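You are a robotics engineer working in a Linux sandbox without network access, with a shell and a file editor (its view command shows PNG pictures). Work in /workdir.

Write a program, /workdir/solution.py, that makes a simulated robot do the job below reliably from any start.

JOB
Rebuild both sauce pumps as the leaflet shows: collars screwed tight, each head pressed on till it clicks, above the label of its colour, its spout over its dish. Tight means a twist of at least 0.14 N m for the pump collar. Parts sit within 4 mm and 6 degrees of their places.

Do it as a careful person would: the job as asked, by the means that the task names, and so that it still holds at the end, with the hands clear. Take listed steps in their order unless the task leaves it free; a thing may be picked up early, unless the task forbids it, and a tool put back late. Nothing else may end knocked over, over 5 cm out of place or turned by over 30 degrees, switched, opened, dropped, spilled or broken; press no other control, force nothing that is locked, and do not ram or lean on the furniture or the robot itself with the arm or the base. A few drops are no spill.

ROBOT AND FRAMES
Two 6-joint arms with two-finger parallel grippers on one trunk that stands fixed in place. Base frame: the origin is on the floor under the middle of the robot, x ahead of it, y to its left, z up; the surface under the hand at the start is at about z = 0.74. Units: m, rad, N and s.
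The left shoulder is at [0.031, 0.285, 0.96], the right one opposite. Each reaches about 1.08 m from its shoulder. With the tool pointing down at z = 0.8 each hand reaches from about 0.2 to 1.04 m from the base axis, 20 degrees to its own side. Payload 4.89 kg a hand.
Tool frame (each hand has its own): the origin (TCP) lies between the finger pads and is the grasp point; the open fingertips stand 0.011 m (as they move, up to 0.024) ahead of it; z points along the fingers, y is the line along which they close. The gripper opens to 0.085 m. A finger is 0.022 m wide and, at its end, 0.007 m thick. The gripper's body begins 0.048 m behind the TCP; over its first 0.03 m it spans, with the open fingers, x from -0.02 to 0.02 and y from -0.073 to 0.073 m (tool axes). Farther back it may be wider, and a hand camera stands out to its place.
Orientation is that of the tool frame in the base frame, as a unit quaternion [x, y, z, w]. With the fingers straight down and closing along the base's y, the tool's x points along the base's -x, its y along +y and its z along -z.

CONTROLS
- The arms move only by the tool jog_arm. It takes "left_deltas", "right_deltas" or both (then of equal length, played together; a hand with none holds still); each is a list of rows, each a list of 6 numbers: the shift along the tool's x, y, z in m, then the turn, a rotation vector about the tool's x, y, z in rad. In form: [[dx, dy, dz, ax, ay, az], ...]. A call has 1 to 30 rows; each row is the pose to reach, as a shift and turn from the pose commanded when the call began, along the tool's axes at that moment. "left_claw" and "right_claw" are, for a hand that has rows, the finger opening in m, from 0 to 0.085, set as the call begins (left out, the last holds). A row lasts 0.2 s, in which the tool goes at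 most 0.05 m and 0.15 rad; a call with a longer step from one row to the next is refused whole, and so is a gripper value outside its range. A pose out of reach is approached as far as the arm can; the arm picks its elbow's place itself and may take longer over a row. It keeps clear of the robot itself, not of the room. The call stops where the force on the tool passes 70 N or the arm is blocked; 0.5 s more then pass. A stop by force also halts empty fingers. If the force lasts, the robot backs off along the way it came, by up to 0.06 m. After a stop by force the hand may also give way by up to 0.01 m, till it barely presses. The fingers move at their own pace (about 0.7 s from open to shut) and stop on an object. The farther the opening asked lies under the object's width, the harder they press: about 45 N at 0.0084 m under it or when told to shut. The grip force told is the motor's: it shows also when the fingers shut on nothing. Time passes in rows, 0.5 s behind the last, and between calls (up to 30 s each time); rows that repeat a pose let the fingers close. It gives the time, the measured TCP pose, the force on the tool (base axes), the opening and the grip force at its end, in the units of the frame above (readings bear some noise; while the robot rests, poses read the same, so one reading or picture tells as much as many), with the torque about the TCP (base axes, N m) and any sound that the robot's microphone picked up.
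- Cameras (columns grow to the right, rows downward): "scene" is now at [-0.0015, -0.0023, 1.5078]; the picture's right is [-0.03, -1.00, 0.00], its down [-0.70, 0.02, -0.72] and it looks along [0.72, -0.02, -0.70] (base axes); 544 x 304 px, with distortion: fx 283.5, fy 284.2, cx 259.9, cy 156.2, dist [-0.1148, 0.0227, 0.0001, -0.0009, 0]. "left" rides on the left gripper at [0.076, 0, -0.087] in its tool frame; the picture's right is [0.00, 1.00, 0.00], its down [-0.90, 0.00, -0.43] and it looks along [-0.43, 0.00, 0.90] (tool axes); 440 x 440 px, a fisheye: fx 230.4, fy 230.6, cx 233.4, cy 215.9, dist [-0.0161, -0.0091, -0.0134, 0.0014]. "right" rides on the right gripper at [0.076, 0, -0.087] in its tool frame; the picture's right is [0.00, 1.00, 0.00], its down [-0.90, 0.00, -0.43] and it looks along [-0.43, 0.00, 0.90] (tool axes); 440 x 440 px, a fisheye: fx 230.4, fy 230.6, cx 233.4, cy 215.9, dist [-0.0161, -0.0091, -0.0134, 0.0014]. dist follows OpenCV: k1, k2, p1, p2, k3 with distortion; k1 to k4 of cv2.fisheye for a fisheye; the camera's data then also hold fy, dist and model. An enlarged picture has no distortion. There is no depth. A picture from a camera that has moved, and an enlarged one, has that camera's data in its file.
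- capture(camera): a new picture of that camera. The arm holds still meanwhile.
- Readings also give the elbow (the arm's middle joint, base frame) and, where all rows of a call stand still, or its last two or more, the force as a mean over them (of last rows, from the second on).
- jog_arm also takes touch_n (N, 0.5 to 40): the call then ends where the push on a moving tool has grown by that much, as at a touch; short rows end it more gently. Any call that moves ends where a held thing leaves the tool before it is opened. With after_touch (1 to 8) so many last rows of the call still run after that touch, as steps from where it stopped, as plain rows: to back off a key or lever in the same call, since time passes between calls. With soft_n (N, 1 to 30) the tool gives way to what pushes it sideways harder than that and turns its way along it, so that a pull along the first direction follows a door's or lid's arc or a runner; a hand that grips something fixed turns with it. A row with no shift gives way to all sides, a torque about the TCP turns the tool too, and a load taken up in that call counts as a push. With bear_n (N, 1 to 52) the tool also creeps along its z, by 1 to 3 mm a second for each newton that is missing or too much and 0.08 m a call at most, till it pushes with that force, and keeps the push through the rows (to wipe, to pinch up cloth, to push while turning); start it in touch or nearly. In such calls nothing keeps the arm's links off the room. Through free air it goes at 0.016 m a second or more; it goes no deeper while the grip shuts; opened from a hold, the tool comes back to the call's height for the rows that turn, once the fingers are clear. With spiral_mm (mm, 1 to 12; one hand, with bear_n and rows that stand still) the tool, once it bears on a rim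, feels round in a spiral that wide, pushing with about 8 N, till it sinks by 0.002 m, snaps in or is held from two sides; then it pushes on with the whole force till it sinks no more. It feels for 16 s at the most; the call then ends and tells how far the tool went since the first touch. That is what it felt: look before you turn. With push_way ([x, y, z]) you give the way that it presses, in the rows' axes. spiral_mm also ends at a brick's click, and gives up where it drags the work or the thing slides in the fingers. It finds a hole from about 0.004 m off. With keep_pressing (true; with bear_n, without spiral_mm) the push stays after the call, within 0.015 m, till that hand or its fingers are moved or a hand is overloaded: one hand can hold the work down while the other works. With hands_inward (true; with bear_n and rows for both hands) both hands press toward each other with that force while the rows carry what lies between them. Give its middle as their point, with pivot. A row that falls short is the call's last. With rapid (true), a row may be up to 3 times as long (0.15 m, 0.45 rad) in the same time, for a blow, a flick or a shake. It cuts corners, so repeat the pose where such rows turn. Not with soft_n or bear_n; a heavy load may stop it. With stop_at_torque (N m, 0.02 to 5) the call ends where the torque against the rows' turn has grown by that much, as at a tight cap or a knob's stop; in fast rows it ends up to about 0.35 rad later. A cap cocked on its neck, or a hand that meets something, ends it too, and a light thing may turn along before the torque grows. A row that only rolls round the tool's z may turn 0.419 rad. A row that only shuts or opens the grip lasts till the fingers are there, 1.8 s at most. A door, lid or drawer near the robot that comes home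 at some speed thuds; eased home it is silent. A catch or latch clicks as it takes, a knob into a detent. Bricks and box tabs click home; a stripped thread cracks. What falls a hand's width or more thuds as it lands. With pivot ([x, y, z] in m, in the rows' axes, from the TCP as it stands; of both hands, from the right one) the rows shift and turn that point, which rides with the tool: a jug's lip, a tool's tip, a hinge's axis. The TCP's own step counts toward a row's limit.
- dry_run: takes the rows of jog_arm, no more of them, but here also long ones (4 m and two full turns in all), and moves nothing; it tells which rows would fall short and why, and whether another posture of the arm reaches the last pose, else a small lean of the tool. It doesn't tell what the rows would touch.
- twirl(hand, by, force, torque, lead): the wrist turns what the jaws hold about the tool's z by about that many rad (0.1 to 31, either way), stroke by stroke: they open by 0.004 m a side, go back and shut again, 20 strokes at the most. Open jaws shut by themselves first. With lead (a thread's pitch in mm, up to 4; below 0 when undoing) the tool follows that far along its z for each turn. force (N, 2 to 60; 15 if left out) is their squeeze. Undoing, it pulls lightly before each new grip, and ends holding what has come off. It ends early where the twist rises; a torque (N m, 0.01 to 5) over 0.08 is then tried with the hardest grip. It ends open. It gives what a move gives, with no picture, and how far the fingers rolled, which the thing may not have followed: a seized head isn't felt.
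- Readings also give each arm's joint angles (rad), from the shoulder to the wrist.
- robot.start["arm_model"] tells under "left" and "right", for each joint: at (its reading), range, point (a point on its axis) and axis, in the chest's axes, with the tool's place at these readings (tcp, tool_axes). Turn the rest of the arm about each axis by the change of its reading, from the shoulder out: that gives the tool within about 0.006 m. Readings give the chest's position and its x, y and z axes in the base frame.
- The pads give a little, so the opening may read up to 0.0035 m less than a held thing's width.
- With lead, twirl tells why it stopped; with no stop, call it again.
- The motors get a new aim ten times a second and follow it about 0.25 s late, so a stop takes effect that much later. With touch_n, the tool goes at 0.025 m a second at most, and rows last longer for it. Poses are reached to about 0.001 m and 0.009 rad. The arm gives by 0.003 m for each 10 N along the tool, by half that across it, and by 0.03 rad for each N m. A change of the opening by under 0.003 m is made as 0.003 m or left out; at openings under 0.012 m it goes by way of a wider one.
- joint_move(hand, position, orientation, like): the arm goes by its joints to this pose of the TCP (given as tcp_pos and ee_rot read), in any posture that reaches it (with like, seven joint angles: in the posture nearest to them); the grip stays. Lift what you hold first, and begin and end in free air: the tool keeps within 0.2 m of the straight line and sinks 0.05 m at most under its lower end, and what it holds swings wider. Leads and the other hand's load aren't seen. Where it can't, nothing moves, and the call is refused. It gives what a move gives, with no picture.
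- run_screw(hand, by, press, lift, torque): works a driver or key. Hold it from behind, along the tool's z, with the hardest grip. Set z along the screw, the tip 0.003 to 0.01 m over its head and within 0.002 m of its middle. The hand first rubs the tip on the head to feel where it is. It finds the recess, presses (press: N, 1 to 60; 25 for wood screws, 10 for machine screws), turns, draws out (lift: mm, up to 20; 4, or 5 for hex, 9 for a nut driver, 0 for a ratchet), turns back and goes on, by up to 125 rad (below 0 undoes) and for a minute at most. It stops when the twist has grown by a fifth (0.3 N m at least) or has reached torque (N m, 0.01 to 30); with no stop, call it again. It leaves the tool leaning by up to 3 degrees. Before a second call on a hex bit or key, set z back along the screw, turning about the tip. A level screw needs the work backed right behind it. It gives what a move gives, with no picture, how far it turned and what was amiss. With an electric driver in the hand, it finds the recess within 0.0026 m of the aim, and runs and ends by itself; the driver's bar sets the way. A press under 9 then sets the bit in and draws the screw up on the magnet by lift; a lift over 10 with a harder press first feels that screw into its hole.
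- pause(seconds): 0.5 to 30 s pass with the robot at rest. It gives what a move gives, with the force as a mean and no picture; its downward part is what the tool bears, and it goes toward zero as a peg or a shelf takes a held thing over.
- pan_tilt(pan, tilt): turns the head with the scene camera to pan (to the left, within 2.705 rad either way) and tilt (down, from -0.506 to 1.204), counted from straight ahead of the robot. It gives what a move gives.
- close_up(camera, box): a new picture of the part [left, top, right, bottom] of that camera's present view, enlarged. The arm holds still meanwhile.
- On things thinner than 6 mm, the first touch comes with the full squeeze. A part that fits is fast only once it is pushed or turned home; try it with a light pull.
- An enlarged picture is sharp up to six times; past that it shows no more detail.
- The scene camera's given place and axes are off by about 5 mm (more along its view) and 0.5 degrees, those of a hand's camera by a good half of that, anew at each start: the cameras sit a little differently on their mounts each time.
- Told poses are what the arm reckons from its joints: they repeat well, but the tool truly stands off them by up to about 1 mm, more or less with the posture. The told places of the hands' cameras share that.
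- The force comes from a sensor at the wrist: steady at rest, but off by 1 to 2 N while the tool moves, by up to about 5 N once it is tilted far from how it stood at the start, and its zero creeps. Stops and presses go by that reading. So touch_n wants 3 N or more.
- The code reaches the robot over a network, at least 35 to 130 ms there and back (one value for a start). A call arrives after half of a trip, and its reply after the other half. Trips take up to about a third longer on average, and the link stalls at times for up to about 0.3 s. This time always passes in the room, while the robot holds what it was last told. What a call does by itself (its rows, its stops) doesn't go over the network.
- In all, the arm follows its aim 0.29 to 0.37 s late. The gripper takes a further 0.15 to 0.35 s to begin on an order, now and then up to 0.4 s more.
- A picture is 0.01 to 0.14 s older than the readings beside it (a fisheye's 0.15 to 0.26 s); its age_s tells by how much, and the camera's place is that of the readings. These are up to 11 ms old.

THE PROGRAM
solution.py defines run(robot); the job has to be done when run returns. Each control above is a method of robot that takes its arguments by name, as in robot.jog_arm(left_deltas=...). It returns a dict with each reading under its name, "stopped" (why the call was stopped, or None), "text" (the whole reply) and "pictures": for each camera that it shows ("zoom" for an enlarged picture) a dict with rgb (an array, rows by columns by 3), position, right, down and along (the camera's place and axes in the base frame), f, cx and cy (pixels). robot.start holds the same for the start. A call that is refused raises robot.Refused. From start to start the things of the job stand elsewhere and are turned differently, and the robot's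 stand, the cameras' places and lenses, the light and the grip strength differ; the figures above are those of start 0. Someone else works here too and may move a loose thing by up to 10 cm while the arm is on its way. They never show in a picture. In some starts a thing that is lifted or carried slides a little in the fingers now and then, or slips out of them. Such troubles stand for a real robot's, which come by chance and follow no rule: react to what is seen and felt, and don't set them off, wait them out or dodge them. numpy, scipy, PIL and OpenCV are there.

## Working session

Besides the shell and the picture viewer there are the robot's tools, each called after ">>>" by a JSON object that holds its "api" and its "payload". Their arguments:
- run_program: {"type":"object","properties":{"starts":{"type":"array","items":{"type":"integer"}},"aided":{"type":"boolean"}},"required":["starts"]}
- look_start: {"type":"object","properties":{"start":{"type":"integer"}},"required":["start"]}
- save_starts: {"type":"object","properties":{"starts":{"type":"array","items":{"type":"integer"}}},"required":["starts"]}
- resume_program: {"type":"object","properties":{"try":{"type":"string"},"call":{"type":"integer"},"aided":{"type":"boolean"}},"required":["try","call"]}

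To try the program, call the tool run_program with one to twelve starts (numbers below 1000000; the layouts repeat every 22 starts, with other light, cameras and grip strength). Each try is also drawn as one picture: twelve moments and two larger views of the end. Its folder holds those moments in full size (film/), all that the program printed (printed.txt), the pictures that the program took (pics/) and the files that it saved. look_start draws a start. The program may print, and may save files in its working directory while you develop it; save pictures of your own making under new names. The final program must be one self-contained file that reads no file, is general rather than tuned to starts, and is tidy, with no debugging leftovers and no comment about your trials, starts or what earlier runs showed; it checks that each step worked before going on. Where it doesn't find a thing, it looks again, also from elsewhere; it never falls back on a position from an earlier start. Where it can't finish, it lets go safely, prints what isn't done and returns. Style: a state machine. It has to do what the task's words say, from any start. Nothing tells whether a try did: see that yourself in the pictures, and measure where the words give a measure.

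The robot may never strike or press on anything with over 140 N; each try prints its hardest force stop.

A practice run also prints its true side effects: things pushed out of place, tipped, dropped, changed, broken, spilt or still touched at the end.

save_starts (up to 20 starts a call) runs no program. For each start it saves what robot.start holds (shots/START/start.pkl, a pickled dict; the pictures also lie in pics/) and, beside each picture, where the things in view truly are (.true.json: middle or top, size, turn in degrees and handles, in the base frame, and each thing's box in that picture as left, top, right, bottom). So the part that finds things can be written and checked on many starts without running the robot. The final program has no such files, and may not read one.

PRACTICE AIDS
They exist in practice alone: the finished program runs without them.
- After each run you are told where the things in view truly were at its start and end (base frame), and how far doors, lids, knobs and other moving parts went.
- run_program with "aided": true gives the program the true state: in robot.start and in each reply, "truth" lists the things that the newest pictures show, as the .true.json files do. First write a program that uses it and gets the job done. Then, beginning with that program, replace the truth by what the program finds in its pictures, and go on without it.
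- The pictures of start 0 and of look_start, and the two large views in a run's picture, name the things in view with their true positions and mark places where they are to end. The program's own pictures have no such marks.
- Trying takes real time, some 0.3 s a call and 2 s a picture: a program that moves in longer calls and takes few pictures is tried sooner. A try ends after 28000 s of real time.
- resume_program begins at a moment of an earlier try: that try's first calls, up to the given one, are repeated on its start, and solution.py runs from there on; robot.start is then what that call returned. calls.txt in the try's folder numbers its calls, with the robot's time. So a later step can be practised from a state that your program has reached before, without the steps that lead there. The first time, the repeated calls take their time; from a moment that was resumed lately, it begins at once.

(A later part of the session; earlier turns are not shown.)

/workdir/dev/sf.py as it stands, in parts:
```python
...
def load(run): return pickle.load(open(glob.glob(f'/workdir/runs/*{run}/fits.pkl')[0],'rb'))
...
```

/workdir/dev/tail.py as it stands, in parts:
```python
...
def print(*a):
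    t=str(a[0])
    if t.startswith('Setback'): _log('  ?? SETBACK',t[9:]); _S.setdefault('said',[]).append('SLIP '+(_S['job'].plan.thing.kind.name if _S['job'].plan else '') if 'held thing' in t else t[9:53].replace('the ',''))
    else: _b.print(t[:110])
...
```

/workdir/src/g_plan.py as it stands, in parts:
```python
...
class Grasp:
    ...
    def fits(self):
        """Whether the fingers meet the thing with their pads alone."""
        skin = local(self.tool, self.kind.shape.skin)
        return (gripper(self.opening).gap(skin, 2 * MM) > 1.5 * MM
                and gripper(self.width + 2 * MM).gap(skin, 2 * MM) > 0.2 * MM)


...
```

```bash
cd /workdir && ls runs/023_start73 runs/023_start73/film; cat runs/023_start73/printed.txt | tail -40; grep -n "cream head" runs/023_start73/log.txt | tail -40
```

```text
runs/023_start73:
calls.txt
film
film.png
fits.pkl
log.txt
pics
printed.txt
solution.py

runs/023_start73/film:
00_0s.png
01_29s.png
02_76s.png
03_105s.png
04_143s.png
05_207s.png
06_258s.png
07_368s.png
08_459s.png
09_582s.png
10_936s.png
11_1019s.png
Both pumps are rebuilt.
barrel is not in fingers.; ball is not in fingers.; spring is not in fingers.; piston is not in fingers.; collar is not in fingers.; place for cream head of left pum; cream head is not where it was.
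sim 1019 s, real 1036 s, 470 calls, 153 pics
766:APPROACH 660s (real 592) cream head left pitch 0 at [789 454 741] -> None [710 175 740] cost 0.04
770:    fit423 cream head [321] m0.48 n109 d [-1.6 -0.7 0.3] [-0.4 1.7 0.1] at [787.4 453.0 0.5] err[0.1 -0.2 -1.0] yaw -53.4/-54.0 tilt 1.1/2
778:    fit424 cream head [326] m0.39 n85 d [0.8 0.0 0.5] [0.0 0.0 0.2] at [709.4 175.1 20.7] err[0.3 0.7 -1.1] yaw -15.2/-16.0 tilt 0.3/2
779:    fit425 cream head [326] m0.43 n86 d [0.8 0.0 0.3] [0.0 0.7 0.0] at [708.9 175.3 20.9] err[0.2 0.8 -1.0] yaw -15.0/-16.0 tilt 0.4/2
780:    fit426 cream head [326] m0.21 n86 d [5.8 0.1 -2.1] [-0.0 -12.2 0.7] at [712.6 174.3 24.3] err[-1.6 1.3 1.8] yaw -15.7/-16.0 tilt 12.5/2
787:    fit427 cream head [330] m0.59 n110 d [-0.8 0.5 0.2] [0.1 0.9 -0.3] at [709.8 175.9 0.4] err[0.0 0.3 0.3] yaw -15.5/-16.0 tilt 1.2/0
832:APPROACH 801s (real 751) cream head left pitch -10 at [710 176 740] -> cream head of the left pump [842 41 917] cost 0.40
835:    fit442 cream head [356] m0.50 n119 d [-0.4 -0.3 0.3] [0.1 0.5 0.2] at [709.3 175.6 0.7] err[-0.2 -0.1 0.7] yaw -15.3/-16.0 tilt 1.6/0
845:    fit444 cream head [363] m0.41 n90 d [0.2 -0.0 -0.1] [-0.0 -0.0 0.6] at [840.9 41.2 196.1] err[-0.1 1.3 0.9] yaw -88.7/-88.0 tilt 0.3/2
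846:    fit445 cream head [363] m0.44 n91 d [0.3 0.0 -0.1] [-0.0 -1.0 0.5] at [841.2 40.7 196.1] err[-0.0 1.1 0.7] yaw -88.7/-88.0 tilt 1.2/2
847:    fit446 cream head [363] m0.42 n91 d [0.3 0.0 -0.1] [-0.0 -1.2 0.5] at [841.2 40.6 196.1] err[-0.0 1.1 0.7] yaw -88.6/-88.0 tilt 1.4/2
851:  DROP in insert cream head 0.58
868:  !! TROUBLE Trouble('the place for the cream head of the left pump is not to be seen')
869:  ?? SETBACK the place for the cream head of the left pump is not to be seen.
870:RECOVER 843s (real 828) cream head left pitch -10 at [709 176 741] -> cream head of the left pump [841 41 918] cost 0.40
875:    fit451 cream head [382] m0.17 n91 d [0.8 0.1 0.4] [0.0 -0.0 -0.2] at [711.2 176.4 20.4] err[-19.5 1.7 -0.9] yaw -15.5/-61.0 tilt 1.4/80
876:    fit452 cream head [382] m0.20 n91 d [1.0 -0.0 0.8] [-0.1 -0.3 3.1] at [711.5 176.7 19.9] err[-21.3 2.3 -1.8] yaw -18.2/-61.0 tilt 1.6/80
877:    fit453 cream head [382] m0.16 n96 d [-1.1 0.1 7.2] [-0.0 10.1 1.1] at [707.4 176.7 14.6] err[-19.6 1.9 -5.3] yaw -16.4/-61.0 tilt 11.5/80
884:    fit454 cream head [386] m0.15 n118 d [1.8 -2.9 0.1] [0.4 -0.6 -2.9] at [713.9 172.1 7.0] err[-36.0 2.0 10.9] yaw -18.2/-8.0 tilt 0.7/75
886:    fit455 cream head [386, 388] m0.11 n230 d [9.2 -2.1 1.2] [1.1 0.7 -0.7] at [719.8 173.3 8.3] err[-28.0 2.6 12.0] yaw -16.0/-8.0 tilt 2.2/75
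887:    fit456 cream head [388] m0.11 n114 d [7.9 -5.4 -0.1] [1.3 2.0 -2.1] at [719.5 169.7 6.9] err[-28.8 -0.8 10.7] yaw -17.4/-8.0 tilt 3.4/75
889:    fit457 cream head [386, 388, 390] m0.08 n335 d [9.1 -2.2 0.8] [1.2 1.8 0.2] at [719.1 173.4 7.9] err[-27.7 2.4 11.6] yaw -15.1/-8.0 tilt 3.2/75
890:    fit458 cream head [390] m0.04 n102 d [1.1 -4.2 0.2] [1.5 -0.5 9.4] at [704.5 172.5 7.8] err[-36.6 0.3 11.0] yaw -5.9/-8.0 tilt 1.4/75
891:  !! TROUBLE Trouble('the cream head is not where it was')
892:  ?? SETBACK the cream head is not where it was.
893:RECOVER 862s (real 862) cream head left pitch -10 at [710 176 746] -> None [709 176 741] cost 0.40
897:  found: cream head [739 131 757] 0.50 lying | true: pump spring [843 -73 810] tilt 180; cream pump head [737 130 759] tilt 75
932:APPROACH 970s (real 965) cream head right pitch 30 at [771 166 752] -> cream head of the left pump [841 42 918] cost 1.07
934:    fit466 cream head [451] m0.55 n85 d [0.4 0.2 -0.4] [-1.0 -1.6 3.7] at [768.9 168.8 11.6] err[2.4 1.5 -2.2] yaw -12.3/-8.0 tilt 76.1/75
944:    fit468 cream head [458] m0.36 n61 d [0.5 0.4 0.9] [0.0 0.0 -1.8] at [844.0 42.0 194.9] err[0.7 -0.4 -4.7] yaw -87.0/-87.0 tilt 0.8/6
945:    fit469 cream head [458] m0.36 n61 d [-0.1 0.2 2.1] [0.0 -0.1 -1.9] at [843.9 42.0 193.5] err[0.6 -0.4 -6.1] yaw -86.8/-87.0 tilt 0.8/6
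946:    fit470 cream head [458] m0.38 n53 d [-0.9 0.3 2.4] [0.0 -7.3 0.2] at [843.4 36.5 193.0] err[0.4 -1.6 -6.0] yaw -88.7/-87.0 tilt 7.1/6
962:    fit472 cream head [469] m0.50 n76 d [0.3 0.1 -0.3] [1.2 1.5 -0.2] at [846.1 41.7 169.0] err[1.2 0.8 -4.7] yaw -88.2/-88.0 tilt 1.6/5
```

```bash
cd /workdir && tail -75 runs/023_start68/log.txt; cat dev/tail.py
```

```text
      #479 1030s jog_a l n6 {'touch_n': 6.0} [768.1 89.7 978.7] F [-1.5 -0.5 1.4] T [0.08 -0.20 0.00] w39.6/34 stopped in row 5 (left hand): the force on the tool changed  
      #480 1032s jog_a l n7 {'touch_n': 6.0} [767.3 90.5 978.7] F [-1.5 -0.4 1.4] T [0.07 -0.19 0.00] w39.6/34 stopped in row 6 (left hand): the force on the tool changed  
      #481 1034s jog_a l n7 {'touch_n': 6.0} [766.5 90.2 978.7] F [-0.7 -0.1 0.9] T [0.03 -0.08 0.00] w39.6/34 stopped in row 6 (left hand): the force on the tool changed  
      #482 1036s jog_a l n7 {'touch_n': 6.0} [766.8 89.0 978.6] F [-1.1 -0.4 0.5] T [0.07 -0.14 -0.01] w39.6/34 stopped in row 6 (left hand): the force on the tool changed  
      #483 1038s jog_a l n7 {'touch_n': 6.0} [766.7 91.4 978.5] F [-1.3 -0.5 1.5] T [0.09 -0.15 -0.01] w39.6/34 stopped in row 6 (left hand): the force on the tool changed  
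      #484 1040s jog_a l n7 {'touch_n': 6.0} [767.4 87.3 978.4] F [0.0 0.4 1.0] T [-0.04 0.02 -0.02] w39.6/34 stopped in row 6 (left hand): the force on the tool changed  
      #485 1042s jog_a l n7 {'touch_n': 6.0} [766.4 93.3 978.6] F [-0.7 0.1 0.1] T [-0.02 -0.08 0.00] w39.6/34 stopped in row 6 (left hand): the force on the tool changed  
      #486 1043s jog_a l n3  [766.2 93.5 988.9] F [-1.1 -0.1 -0.6] T [0.03 -0.15 -0.01] w39.6/34  
CARRY 1043s (real 1105) 
      #487 1044s jog_a l n3  [738.0 90.0 999.8] F [-0.3 -0.4 -0.8] T [0.07 -0.03 -0.02] w39.6/34  
    fit526 piston [488] m0.60 n50 d [-0.2 0.3 0.2] [-0.2 -0.1 -0.0] at [767.8 90.4 95.2] err[-0.3 -0.7 0.7] yaw 84.9/100.0 tilt 0.2/0
AIM 1044s (real 1107) 
      #489 1046s jog_a l n3  [767.3 90.4 989.0] F [-1.2 0.1 -0.8] T [0.00 -0.15 0.00] w39.6/34  
    fit527 red head [490] m0.29 n90 d [-0.3 -0.0 -0.0] [-0.0 -0.0 -0.2] at [767.2 91.0 195.6] 
    fit528 red head [490] m0.38 n87 d [-0.5 -0.1 0.4] [-0.0 -2.1 0.7] at [767.0 92.4 195.1] 
    fit529 red head [490] m0.36 n88 d [-0.6 -0.1 0.5] [-0.0 -2.7 0.7] at [766.9 92.8 195.0] 
    fit530 piston [488, 490] m0.57 n64 d [0.1 -0.0 0.0] [-0.3 -0.4 0.0] at [768.0 91.0 95.0] err[-0.2 -0.4 0.5] yaw 84.9/100.0 tilt 0.5/0
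AIM 1046s (real 1110) 
      #491 1047s jog_a l n3  [768.0 89.8 990.6] F [-0.7 -0.2 -0.7] T [0.04 -0.08 -0.01] w39.6/34  
    fit531 red head [492] m0.39 n87 d [-0.0 -0.1 0.0] [-0.0 -0.0 0.1] at [768.1 90.0 196.8] 
    fit532 red head [492] m0.33 n88 d [-0.5 -0.2 0.4] [-0.0 -2.1 0.5] at [768.0 89.9 196.8] 
    fit533 red head [492] m0.33 n88 d [-1.0 -0.1 1.2] [-0.0 -4.1 0.8] at [767.6 91.7 196.0] 
    fit534 piston [488, 492] m0.57 n58 d [-0.1 0.0 0.2] [-0.1 -0.0 -0.0] at [767.8 90.3 95.2] err[-0.4 -0.7 0.7] yaw 84.9/100.0 tilt 0.1/0
INSERT 1047s (real 1114) 
      #493 1049s jog_a l n6 {'touch_n': 6.0} [767.1 90.0 978.4] F [-1.4 -0.8 1.4] T [0.14 -0.17 0.01] w39.6/34 stopped in row 5 (left hand): the force on the tool changed  
      #494 1051s jog_a l n7 {'touch_n': 6.0} [767.8 89.0 978.2] F [-1.0 -0.1 1.1] T [0.02 -0.12 -0.01] w39.6/34 stopped in row 6 (left hand): the force on the tool changed  
      #495 1053s jog_a l n7 {'touch_n': 6.0} [767.0 91.5 978.4] F [-0.8 -0.7 1.1] T [0.13 -0.11 -0.01] w39.6/34 stopped in row 7 (left hand): the force on the tool changed  
      #496 1055s jog_a l n7 {'touch_n': 6.0} [767.7 87.2 978.1] F [-1.3 -0.7 1.3] T [0.13 -0.16 0.00] w39.6/34 stopped in row 6 (left hand): the force on the tool changed  
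      #497 1057s jog_a l n7 {'touch_n': 6.0} [766.8 93.4 978.1] F [-1.0 0.0 1.6] T [0.01 -0.12 0.00] w39.6/34 stopped in row 6 (left hand): the force on the tool changed  
      #498 1059s jog_a l n7 {'touch_n': 6.0} [766.3 90.0 978.2] F [-1.5 -0.8 1.2] T [0.12 -0.20 0.00] w39.6/33 stopped in row 7 (left hand): the force on the tool changed  
      #499 1062s jog_a l n7 {'touch_n': 6.0} [769.6 90.5 970.9] F [-0.6 -0.1 0.9] T [0.01 -0.18 0.01] w39.6/34 stopped in row 7 (left hand): the force on the tool changed  
PRESS 1062s (real 1143) 
      #500 1064s jog_a l n6  [770.2 89.7 970.1] F [-0.4 -0.3 15.3] T [0.13 -0.08 0.01] w39.6/34  
      #501 1065s jog_a l n6  [771.1 90.1 967.4] F [-0.6 -0.3 26.8] T [0.09 0.08 0.02] w39.6/34  
      #502 1067s jog_a l n6  [771.0 90.0 963.0] F [-1.7 -0.6 34.6] T [0.06 0.02 0.00] w39.6/34  ['heard: snap']
      #503 1069s jog_a l n5  [771.1 90.2 963.1] F [-0.6 -1.2 22.4] T [0.04 -0.09 0.01] w39.6/34  
      #504 1071s jog_a l n7  [770.8 90.0 963.3] F [0.4 -1.2 3.8] T [0.15 -0.30 0.01] w39.6/34  
RELEASE 1071s (real 1168) 
      #505 1073s jog_a l n1 {'left_claw': 0.052000000000000005} [770.9 90.0 963.3] F [-0.9 -0.8 0.5] T [0.14 -0.12 0.01] w52.4/0  
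      #506 1074s jog_a l n4  [769.5 92.7 1011.0] F [-0.4 -0.9 -0.5] T [0.13 -0.04 -0.01] w52.4/0  
INSPECT 1074s (real 1171) 
    fit535 red head [507] m0.56 n108 d [-3.2 3.4 -2.2] [1.4 2.9 3.3] at [768.2 90.9 169.4] 
CHOOSE 1074s (real 1172) 
APPROACH 1074s (real 1172) cream head left pitch 0 at [701 490 741] -> cream head of the left pump [759 -22 919] cost 0.19
      #508 1078s jog_a l n12  [703.2 488.5 844.2] F [-0.3 -0.7 0.2] T [0.10 -0.03 0.00] w52.4/0  
    fit536 cream head [509] m0.52 n111 d [0.7 0.5 0.2] [-1.4 -1.2 0.8] at [702.4 489.5 0.5] err[0.5 0.0 0.5] yaw 120.3/120.0 tilt 1.0/0
GRIP 1078s (real 1174) 
      #510 1081s jog_a l n9 {'touch_n': 6.0} [702.1 490.4 794.3] F [-0.7 -0.5 -0.2] T [0.09 -0.10 0.00] w52.4/0  
      #511 1083s jog_a l n1 {'left_claw': 0.03} [702.1 490.4 794.4] F [-0.7 -0.4 0.0] T [0.07 -0.10 0.00] w39.6/40  
      #512 1084s jog_a l n3  [701.6 490.0 828.8] F [-0.4 -0.2 -0.8] T [0.04 -0.04 -0.02] w39.6/40  
CARRY 1084s (real 1177) 
      #513 1098s jog_a l n30  [729.2 -23.0 998.1] F [-1.2 -0.4 -0.4] T [0.07 -0.15 0.02] w39.6/40  
      #514 1098s jog_a l n1  [729.0 -22.0 999.3] F [-0.5 -1.0 -0.4] T [0.16 -0.06 0.01] w39.6/40  
    fit537 piston [515] m0.58 n48 d [-1.7 0.6 0.1] [0.1 -0.2 -0.0] at [759.0 -22.3 95.1] err[-0.1 -0.5 0.6] yaw 25.0/115.0 tilt 0.2/0
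AIM 1098s (real 1193) 
      #516 1100s jog_a l n3  [759.1 -22.1 990.1] F [-0.5 -1.1 -1.2] T [0.17 -0.06 -0.01] w39.6/40  
    fit538 cream head [517] m0.48 n85 d [0.3 -0.1 0.2] [0.0 -0.0 -0.1] at [759.2 -22.4 196.3] err[-0.0 -1.1 0.3] yaw 85.0/85.0 tilt 0.1/1
    fit539 cream head [517] m0.47 n85 d [0.2 -0.0 0.5] [0.0 -0.3 -0.0] at [759.1 -22.1 196.0] err[-0.1 -1.0 0.1] yaw 84.9/85.0 tilt 0.4/1
    fit540 cream head [517] m0.46 n85 d [0.3 -0.0 0.3] [0.0 -0.3 -0.1] at [759.2 -22.2 196.1] err[-0.1 -1.0 0.2] yaw 85.0/85.0 tilt 0.3/1
    fit541 piston [515, 517] m0.54 n58 d [0.0 0.0 0.1] [0.1 -0.2 0.0] at [759.0 -22.3 95.1] err[-0.1 -0.4 0.6] yaw 25.0/115.0 tilt 0.2/0
INSERT 1100s (real 1196) 
      #518 1102s jog_a l n6 {'touch_n': 6.0} [759.2 -22.4 971.4] F [-0.8 -0.6 0.2] T [0.09 -0.08 0.01] w39.6/41 stopped in row 6 (left hand): the force on the tool changed  
PRESS 1102s (real 1203) 
      #519 1104s jog_a l n6  [759.2 -22.6 969.0] F [-1.5 0.1 12.9] T [0.09 -0.04 0.01] w39.6/40  
      #520 1106s jog_a l n6  [759.4 -22.9 964.5] F [-2.4 0.0 21.7] T [0.16 0.04 0.01] w39.6/40  ['heard: snap']
      #521 1107s jog_a l n2  [759.4 -23.0 964.5] F [-2.5 0.2 21.5] T [0.12 0.01 0.00] w39.6/40  
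      #522 1109s jog_a l n7  [759.5 -22.6 964.6] F [-0.8 -0.7 3.9] T [0.10 -0.08 0.01] w39.6/40  
RELEASE 1109s (real 1224) 
      #523 1111s jog_a l n1 {'left_claw': 0.052000000000000005} [759.5 -22.7 964.6] F [-0.4 -0.9 -0.3] T [0.14 -0.06 0.00] w52.0/0  
      #524 1112s jog_a l n4  [759.4 -22.6 1012.0] F [-1.1 -0.6 -0.6] T [0.10 -0.16 -0.01] w52.0/0  
INSPECT 1112s (real 1227) 
    fit542 cream head [525] m0.51 n110 d [-0.0 -0.1 0.2] [-0.6 -0.9 -0.6] at [759.7 -22.6 170.4] err[0.1 -0.4 1.2] yaw 84.4/85.0 tilt 1.3/1
CHOOSE 1112s (real 1228) 
FINISH 1112s (real 1228) 
      #526 1117s jog_a l n19  [449.9 620.1 1119.2] F [-1.0 -0.4 0.1] T [0.07 -0.14 0.00] w52.0/0  


# ===== development only: logging =====
import time as _time, pickle as _pickle, traceback as _tb
_LOG=open('log.txt','w'); _FITS=[]; _S={'t':0.0,'n':0,'pic':0,'state':'','job':None,'truth':[]}; _T0=_time.time()
def _v(a,k=1,d=1): return '['+' '.join('%.*f'%(d,x*k) for x in np.ravel(a))+']'
def _log(*a): _LOG.write(' '.join(map(str,a))+'\n'); _LOG.flush()
class _Robot:
    def __init__(s,r): s._r=r; s.start=r.start; s.Refused=r.Refused
    def __getattr__(s,name):
        def call(**kw):
            r=getattr(s._r,name)(**kw); _S['n']+=1; _S['t']=r.get('time_s',_S['t'])
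            if name=='close_up':
                _S['pic']+=1; r['pictures']['zoom']['num']=_S['n']
            if r.get('truth'):
                _S['truth']=r['truth']
                if _S['state']=='survey' and name=='close_up':
                    for t in r['truth']: _S['seen'][t['name'],tuple(np.round(t['centre'],2))]=t
            if name!='close_up':
                h=kw.get('hand') or ('left' if 'left_deltas' in kw else 'right'); o={k:v for k,v in kw.items() if 'deltas' not in k and k!='rapid'}
                extra=[l[:110] for l in r['text'].split('\n') if any(w in l for w in('heard','reach','other arm','rolled','strokes','short','since'))]
                if _S['state'] not in('survey','calibrate') or extra or r['stopped']:
                  _log('      #%d %.0fs %s %s n%d'%(_S['n'],_S['t'],name[:5],h[0],len(kw.get(h+'_deltas',[]))),o or '',_v(r[h+'_tcp_pos'],1000),'F',_v(r[h+'_contact_force']),'T',_v(r[h+'_wrist_torque'],1,2),'w%.1f/%.0f'%(r[h+'_grip_width']*1000,r[h+'_gripper_force']),(r['stopped'] or '')[:60],extra or '')
            return r
        return call
_vi=View.__init__
def _vinit(s,picture,*a,**k): _vi(s,picture,*a,**k); s.num=picture.get('num'); s.rgb=picture['rgb']
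View.__init__=_vinit
_NAMES={id(k.shape):n for n,k in KINDS.items()}; _NAMES[id(OPEN_PADS)]='pads'; _NAMES.update({id(c):'spring' for c in COILS})
_TN={'dish':'drip dish','lid':'pump lid','barrel':'pump barrel','ball':'valve ball','spring':'pump spring','piston':'pump piston','collar':'pump collar','red head':'red pump head','cream head':'cream pump head','stand':'twin pump stand'}
_TC={'dish':(0,0,8.5),'lid':(0,0,13),'barrel':(0,0,61),'ball':(0,0,8),'spring':(0,0,25),'piston':(0,0,44.5),'collar':(0,0,8.5),'red head':(0,-42,23),'cream head':(0,-42,23),'stand':(0,0,52.5)}
_PICS={}
_OPT=eval('''@OPT@''')
_fi=Fit.__init__
def _finit(s,shape,guess,views,play,pivot=None,around=NOTHING,reach=6*MM):
    _fi(s,shape,guess,views,play,pivot,around,reach)
    if _S['state']=='survey' : return
    n=_NAMES[id(shape)]; pv=guess if pivot is None else pivot; d=inverse(pv)@s.pose@inverse(guess)@pv; e=''
    if n in _TN:
        c=place(s.pose,np.array(_TC[n])*MM); T=[t for t in _S['truth'] if t['name']==_TN[n]]
        if T:
            t=min(T,key=lambda t:length(c-t['centre'])); e='err'+_v(c-t['centre'],1000)+' yaw %.1f/%s tilt %.1f/%s'%(math.degrees(heading(s.pose)),t['yaw'],math.degrees(lean(s.pose)),t.get('tilt',0))
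    _log('    fit%d %s %s m%.2f n%d'%(len(_FITS),n,[v.num for v in views],s.match,s.count),'d',_v(d[:3,3],1000),_v(rotation_vector(d),57.3),'at',_v(s.pose[:3,3]-(0,0,TABLE),1000),e)
    for v in views:
        if v.num not in _PICS: _PICS[v.num]=cv2.imencode('.png',np.asarray(v.rgb,np.uint8))[1]
    _FITS.append(dict(name=n,state=_S['state'],guess=guess,play=play,pivot=pivot,around=vars(around),reach=reach,pose=s.pose,match=s.match,count=s.count,
        views=[dict(num=v.num,f=v.focal,centre=v.centre,camera=v.camera,blockers=vars(v.blockers)) for v in views],truth=_S['truth']))
Fit.__init__=_finit
def _wrapstate(name):
    f=getattr(Job,name)
    def g(s):
        _S['state']=name; p=s.plan; _S['seen']={} if name=='survey' else _S.get('seen')
        _log('%s %.0fs (real %.0f)'%(name.upper(),_S['t'],_time.time()-_T0), '' if not p or name not in('approach','recover') else '%s %s pitch %.0f at %s -> %s %s cost %.2f'%(p.thing.kind.name,p.hand,math.degrees(p.grasp.pitch),_v(p.thing.pose[:3,3],1000,0),p.seat,_v(p.goal[:3,3],1000,0),p.cost))
        try: r=f(s)
        except Exception as e: _log('  !! TROUBLE',repr(e)); raise
        if name=='make_room': _S.setdefault('said',[]).append('ROOM:'+r.name)
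        if name=='tighten' and _OPT.get('strip'):
            h=s.hand; h.move(h.tool@lift(.05))
            for tq in (.3,.4,.55,.75,1.0): h.read(s.robot.twirl(hand=h.name,by=3.0,force=15.0,torque=tq,lead=3.0))
            h.move(backed(h.tool))
        if name=='tighten' and _OPT.get('probe'):
            h=s.hand; h.move(h.tool@lift(.05)); op=h.width; h.set_opening(.03); t0=h.tool; z0=s.robot.pause(seconds=.6)[h.name+'_wrist_torque'][2]; out=[]
            for k in range(1,16):
                q=jog({h:[h.tool@turn_z(.012)]*3}); tz=q[h.name+'_wrist_torque'][2]-z0
                out.append('%.3f:%.2f'%(rotation_vector(inverse(t0)@h.tool)[2],tz))
                if abs(tz)>.27: break
            _log('  PROBE',' '.join(out)); h.set_opening(.054); h.move(backed(h.tool))
        if name=='survey':
            mine=[(_TN[t.kind.name],place(t.pose,np.array(_TC[t.kind.name])*MM),t) for t in s.world.things if t.kind.name in _TN]
            true=[t for t in _S['seen'].values() if t['name'] in _TN.values()]
            same=lambda m,t: m[0]==t['name'] and length(m[1]-t['centre'])<.012
            _log('  found:','; '.join('%s %s %.2f%s'%(m[2].kind.name,_v(m[1],1000,0),m[2].score,' FALSE' if true and not any(same(m,t) for t in true) else ' lying') for m in mine if m[2] not in s.world.seated() and (lean(m[2].pose)>.5 or true and not any(same(m,t) for t in true))),
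                 '| true:','; '.join('%s %s tilt %s%s'%(t['name'],_v(t['centre'],1000,0),t.get('tilt',0),'' if any(same(m,t) for m in mine) else ' MISSED') for t in true if t.get('tilt',0)>8 or not any(same(m,t) for m in mine)))
            _S.setdefault('truths',[]).append(true)
            _S.setdefault('worlds',[]).append(([(t.kind.name,t.pose,t.score) for t in s.world.things],s.world.top))
        return r
    setattr(Job,name,g)
for _s in State:
    if _s is not State.DONE: _wrapstate(_s.name.lower())
_sinit=Search.__init__
def _search_init(s,views,*a):
    _S.setdefault('surveys',[]).append([dict(num=v.num,f=v.focal,centre=v.centre,camera=v.camera,blockers=vars(v.blockers)) for v in views])
    for v in views: _PICS[v.num]=cv2.imencode('.png',np.asarray(v.rgb,np.uint8))[1]
    _sinit(s,views,*a)
Search.__init__=_search_init
import random as _random
_mv=Hand.move
def _move(s,*corners):
    job=_S['job']
    at_lift=_S['state']=='grip'; far=length(corners[-1][:3,3]-s.tool[:3,3])>.1
    if job.taken and s is job.hand and any(k in job.plan.thing.kind.name for k in _OPT.get('kinds',('',))) and _S.get('drops',0)<_OPT.get('most',6) and _random.random()<(_OPT.get('lift',0) if at_lift else _OPT.get('drop',0) if far and _S['state'] in('carry','aim') else 0):
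        path=s.path(corners); k=len(path) if at_lift else _random.randrange(int(len(path)*_OPT.get('late',0)),len(path)); _S['drops']=_S.get('drops',0)+1
        if k>2: jog({s:path[:k-2]})
        jog({s:path[max(0,k-2):k+2]},**{s.name+'_claw':job.plan.grasp.opening})
        if not s.is_at(path[min(k+1,len(path)-1)]): raise Trouble('drop and stop')
        _log('  DROP',job.plan.thing.kind.name,_v(job.held_pose()[:3,3]-(0,0,TABLE),1000,0),'stand-rel',_v(local(job.world.stand.pose,job.held_pose()[:3,3]),1000,0))
        s.set_opening(max(0.0,job.plan.grasp.width-PINCH))
        raise Trouble('drop '+job.plan.thing.kind.name)
    return _mv(s,*corners)
Hand.move=_move
_fl=Hand.feel
def _feel(s,*corners,force=6.0):
    job=_S['job']; key=('ins',job.plan and job.plan.thing.kind.name.split()[-1])
    if _S['state']=='insert' and job.plan.seat and len(corners)==2 and _S.get(key,0)<_OPT.get('each',1) and _S.get('drops',0)<_OPT.get('most',6) and any(k in job.plan.thing.kind.name for k in _OPT.get('kinds',('',))) and _random.random()<_OPT.get('ins',0):
        _S[key]=_S.get(key,0)+1; _S['drops']=_S.get('drops',0)+1; a,b=corners; u=_random.uniform(0.1,0.8)
        at=lift((b-a)[2,3]*u)@a; c=(at@inverse(job.plan.grasp.tool))[:3,3]
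        if job.plan.thing.kind.name=='barrel': at=turned_about(c,turn_z(_random.choice((-1,1))*_random.uniform(.05,.5)))@at
        _fl(s,at); _log('  DROP in insert',job.plan.thing.kind.name,'%.2f'%u)
        s.set_opening(job.plan.grasp.opening); s.set_opening(max(0.0,job.plan.grasp.width-PINCH)); return True
    return _fl(s,*corners,force=force)
Hand.feel=_feel
import builtins as _b
def print(*a):
    t=str(a[0])
    if t.startswith('Setback'): _log('  ?? SETBACK',t[9:]); _S.setdefault('said',[]).append('SLIP '+(_S['job'].plan.thing.kind.name if _S['job'].plan else '') if 'held thing' in t else t[9:53].replace('the ',''))
    else: _b.print(t[:110])
def run(robot):
    try: _S['job']=Job(_Robot(robot)); _S['job'].run()
    except Exception: _log(_tb.format_exc()); _b.print(_tb.format_exc()[-700:])
    _b.print('; '.join(k+('' if n==1 else ' x%d'%n) for k,n in ((k,len(list(g))) for k,g in itertools.groupby(_S.get('said',[])))))
    print('sim %.0f s, real %.0f s, %d calls, %d pics'%(_S['t'],_time.time()-_T0,_S['n'],_S['pic']))
    _pickle.dump(dict(fits=_FITS,pics=_PICS,surveys=_S.get('surveys'),worlds=_S.get('worlds'),truths=_S.get('truths')),open('fits.pkl','wb'))
```

```bash
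cd /workdir/dev && cat > /tmp/t.py <<'P'
import pickle,sys,numpy as np
for r in sys.argv[1:]:
    d=pickle.load(open(f'/workdir/runs/{r}/fits.pkl','rb'))
    for f in d['fits'][-8:]:
        if 'head' in f['name']:
            print(r,f['name'],f['state'],[(t['name'],np.round(t['centre'],4).tolist(),t.get('yaw'),t.get('tilt')) for t in f['truth'] if any(k in t['name'] for k in('head','piston','collar'))])
P
python3 /tmp/t.py 023_start73 023_start68; cat sf.py | head -40; python3 sf.py 023_start73 468 470 472
```

```text
023_start73 red head inspect [('pump piston', [0.844, 0.041, 0.879], -130.0, 0), ('pump piston', [0.845, -0.072, 0.879], -172.0, 0), ('pump collar', [0.843, 0.041, 0.879], -63.0, 0), ('cream pump head', [0.737, 0.13, 0.759], -8.0, 75), ('pump collar', [0.844, -0.072, 0.879], 163.0, 0), ('red pump head', [0.803, -0.074, 0.933], -88.0, 0)]
023_start73 cream head approach [('pump piston', [0.844, 0.041, 0.879], -130.0, 0), ('pump piston', [0.845, -0.072, 0.879], -172.0, 0), ('pump collar', [0.843, 0.041, 0.879], -63.0, 0), ('cream pump head', [0.737, 0.13, 0.759], -8.0, 75), ('pump collar', [0.844, -0.072, 0.879], 163.0, 0), ('red pump head', [0.803, -0.074, 0.933], -88.0, 0)]
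023_start73 cream head aim [('pump piston', [0.844, 0.041, 0.879], -130.0, 0), ('pump piston', [0.845, -0.072, 0.879], -172.0, 0), ('pump collar', [0.843, 0.041, 0.879], -63.0, 0), ('cream pump head', [0.801, 0.04, 0.962], -87.0, 6), ('pump collar', [0.844, -0.072, 0.879], 163.0, 0), ('red pump head', [0.803, -0.074, 0.933], -88.0, 0)]
023_start73 cream head aim [('pump piston', [0.844, 0.041, 0.879], -130.0, 0), ('pump piston', [0.845, -0.072, 0.879], -172.0, 0), ('pump collar', [0.843, 0.041, 0.879], -63.0, 0), ('cream pump head', [0.801, 0.04, 0.962], -87.0, 6), ('pump collar', [0.844, -0.072, 0.879], 163.0, 0), ('red pump head', [0.803, -0.074, 0.933], -88.0, 0)]
023_start73 cream head aim [('pump piston', [0.844, 0.041, 0.879], -130.0, 0), ('pump piston', [0.845, -0.072, 0.879], -172.0, 0), ('pump collar', [0.843, 0.041, 0.879], -63.0, 0), ('cream pump head', [0.801, 0.04, 0.962], -87.0, 6), ('pump collar', [0.844, -0.072, 0.879], 163.0, 0), ('red pump head', [0.803, -0.074, 0.933], -88.0, 0)]
023_start73 cream head inspect [('pump piston', [0.843, 0.041, 0.879], -130.0, 0), ('pump piston', [0.845, -0.072, 0.879], -172.0, 0), ('pump collar', [0.843, 0.041, 0.879], -62.0, 0), ('cream pump head', [0.803, 0.039, 0.937], -88.0, 5), ('pump collar', [0.844, -0.072, 0.879], 163.0, 0), ('red pump head', [0.803, -0.074, 0.933], -88.0, 0)]
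023_start68 red head inspect [('pump piston', [0.767, 0.091, 0.879], 100.0, 0), ('pump piston', [0.759, -0.022, 0.879], 115.0, 0), ('pump collar', [0.768, 0.091, 0.879], 22.0, 0), ('cream pump head', [0.738, 0.511, 0.763], 120.0, 0), ('pump collar', [0.759, -0.023, 0.879], 55.0, 0)]
023_start68 cream head approach [('pump piston', [0.767, 0.091, 0.879], 100.0, 0), ('pump piston', [0.759, -0.022, 0.879], 115.0, 0), ('pump collar', [0.768, 0.091, 0.879], 22.0, 0), ('cream pump head', [0.738, 0.511, 0.763], 120.0, 0), ('pump collar', [0.759, -0.023, 0.879], 55.0, 0)]
023_start68 cream head aim [('pump piston', [0.767, 0.091, 0.879], 100.0, 0), ('pump piston', [0.759, -0.022, 0.879], 115.0, 0), ('pump collar', [0.768, 0.091, 0.879], 22.0, 0), ('cream pump head', [0.801, -0.025, 0.959], 85.0, 1), ('pump collar', [0.759, -0.023, 0.879], 55.0, 0)]
023_start68 cream head aim [('pump piston', [0.767, 0.091, 0.879], 100.0, 0), ('pump piston', [0.759, -0.022, 0.879], 115.0, 0), ('pump collar', [0.768, 0.091, 0.879], 22.0, 0), ('cream pump head', [0.801, -0.025, 0.959], 85.0, 1), ('pump collar', [0.759, -0.023, 0.879], 55.0, 0)]
023_start68 cream head aim [('pump piston', [0.767, 0.091, 0.879], 100.0, 0), ('pump piston', [0.759, -0.022, 0.879], 115.0, 0), ('pump collar', [0.768, 0.091, 0.879], 22.0, 0), ('cream pump head', [0.801, -0.025, 0.959], 85.0, 1), ('pump collar', [0.759, -0.023, 0.879], 55.0, 0)]
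023_start68 cream head inspect [('pump piston', [0.767, 0.091, 0.879], 100.0, 0), ('pump piston', [0.759, -0.022, 0.879], 115.0, 0), ('pump collar', [0.768, 0.091, 0.879], 22.0, 0), ('cream pump head', [0.801, -0.026, 0.933], 85.0, 1), ('pump collar', [0.759, -0.023, 0.879], 55.0, 0)]
"""sf.py RUN fit-numbers...: draws fits (guess red, result green)"""
from lib import *
import glob
SHAPES={n:k.shape for n,k in KINDS.items()}; SHAPES['pads']=OPEN_PADS
def load(run): return pickle.load(open(glob.glob(f'/workdir/runs/*{run}/fits.pkl')[0],'rb'))
def solids(d): return Solids(*d.values())
def mkview(D,v):
    w=View(dict(rgb=cv2.imdecode(D['pics'][v['num']],1),f=v['f'],cx=v['centre'][0]+.5,cy=v['centre'][1]+.5),v['camera'],solids(v['blockers'])); w.num=v['num']; return w
if __name__=='__main__':
    ims=[]; raw='raw' in sys.argv
    for a in sys.argv[1:]:
        if a=='raw': continue
        if 'start' in a: D=load(a); continue
        f=D['fits'][int(a)]
        for v in f['views']:
            w=mkview(D,v); im=draw(w,[] if raw else [(SHAPES[f['name']],f['guess'],(255,0,0)),(SHAPES[f['name']],f['pose'],(0,255,0))],around=solids(f['around']))
            cv2.putText(im,'%s %s %.2f'%(a,f['name'],f['match']),(4,16),0,0.55,(255,255,0),2); ims.append(im)
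    save(ims,cols=min(len(ims),4 if len(ims)>6 else 3),size=440 if len(ims)<=6 else 360)
```

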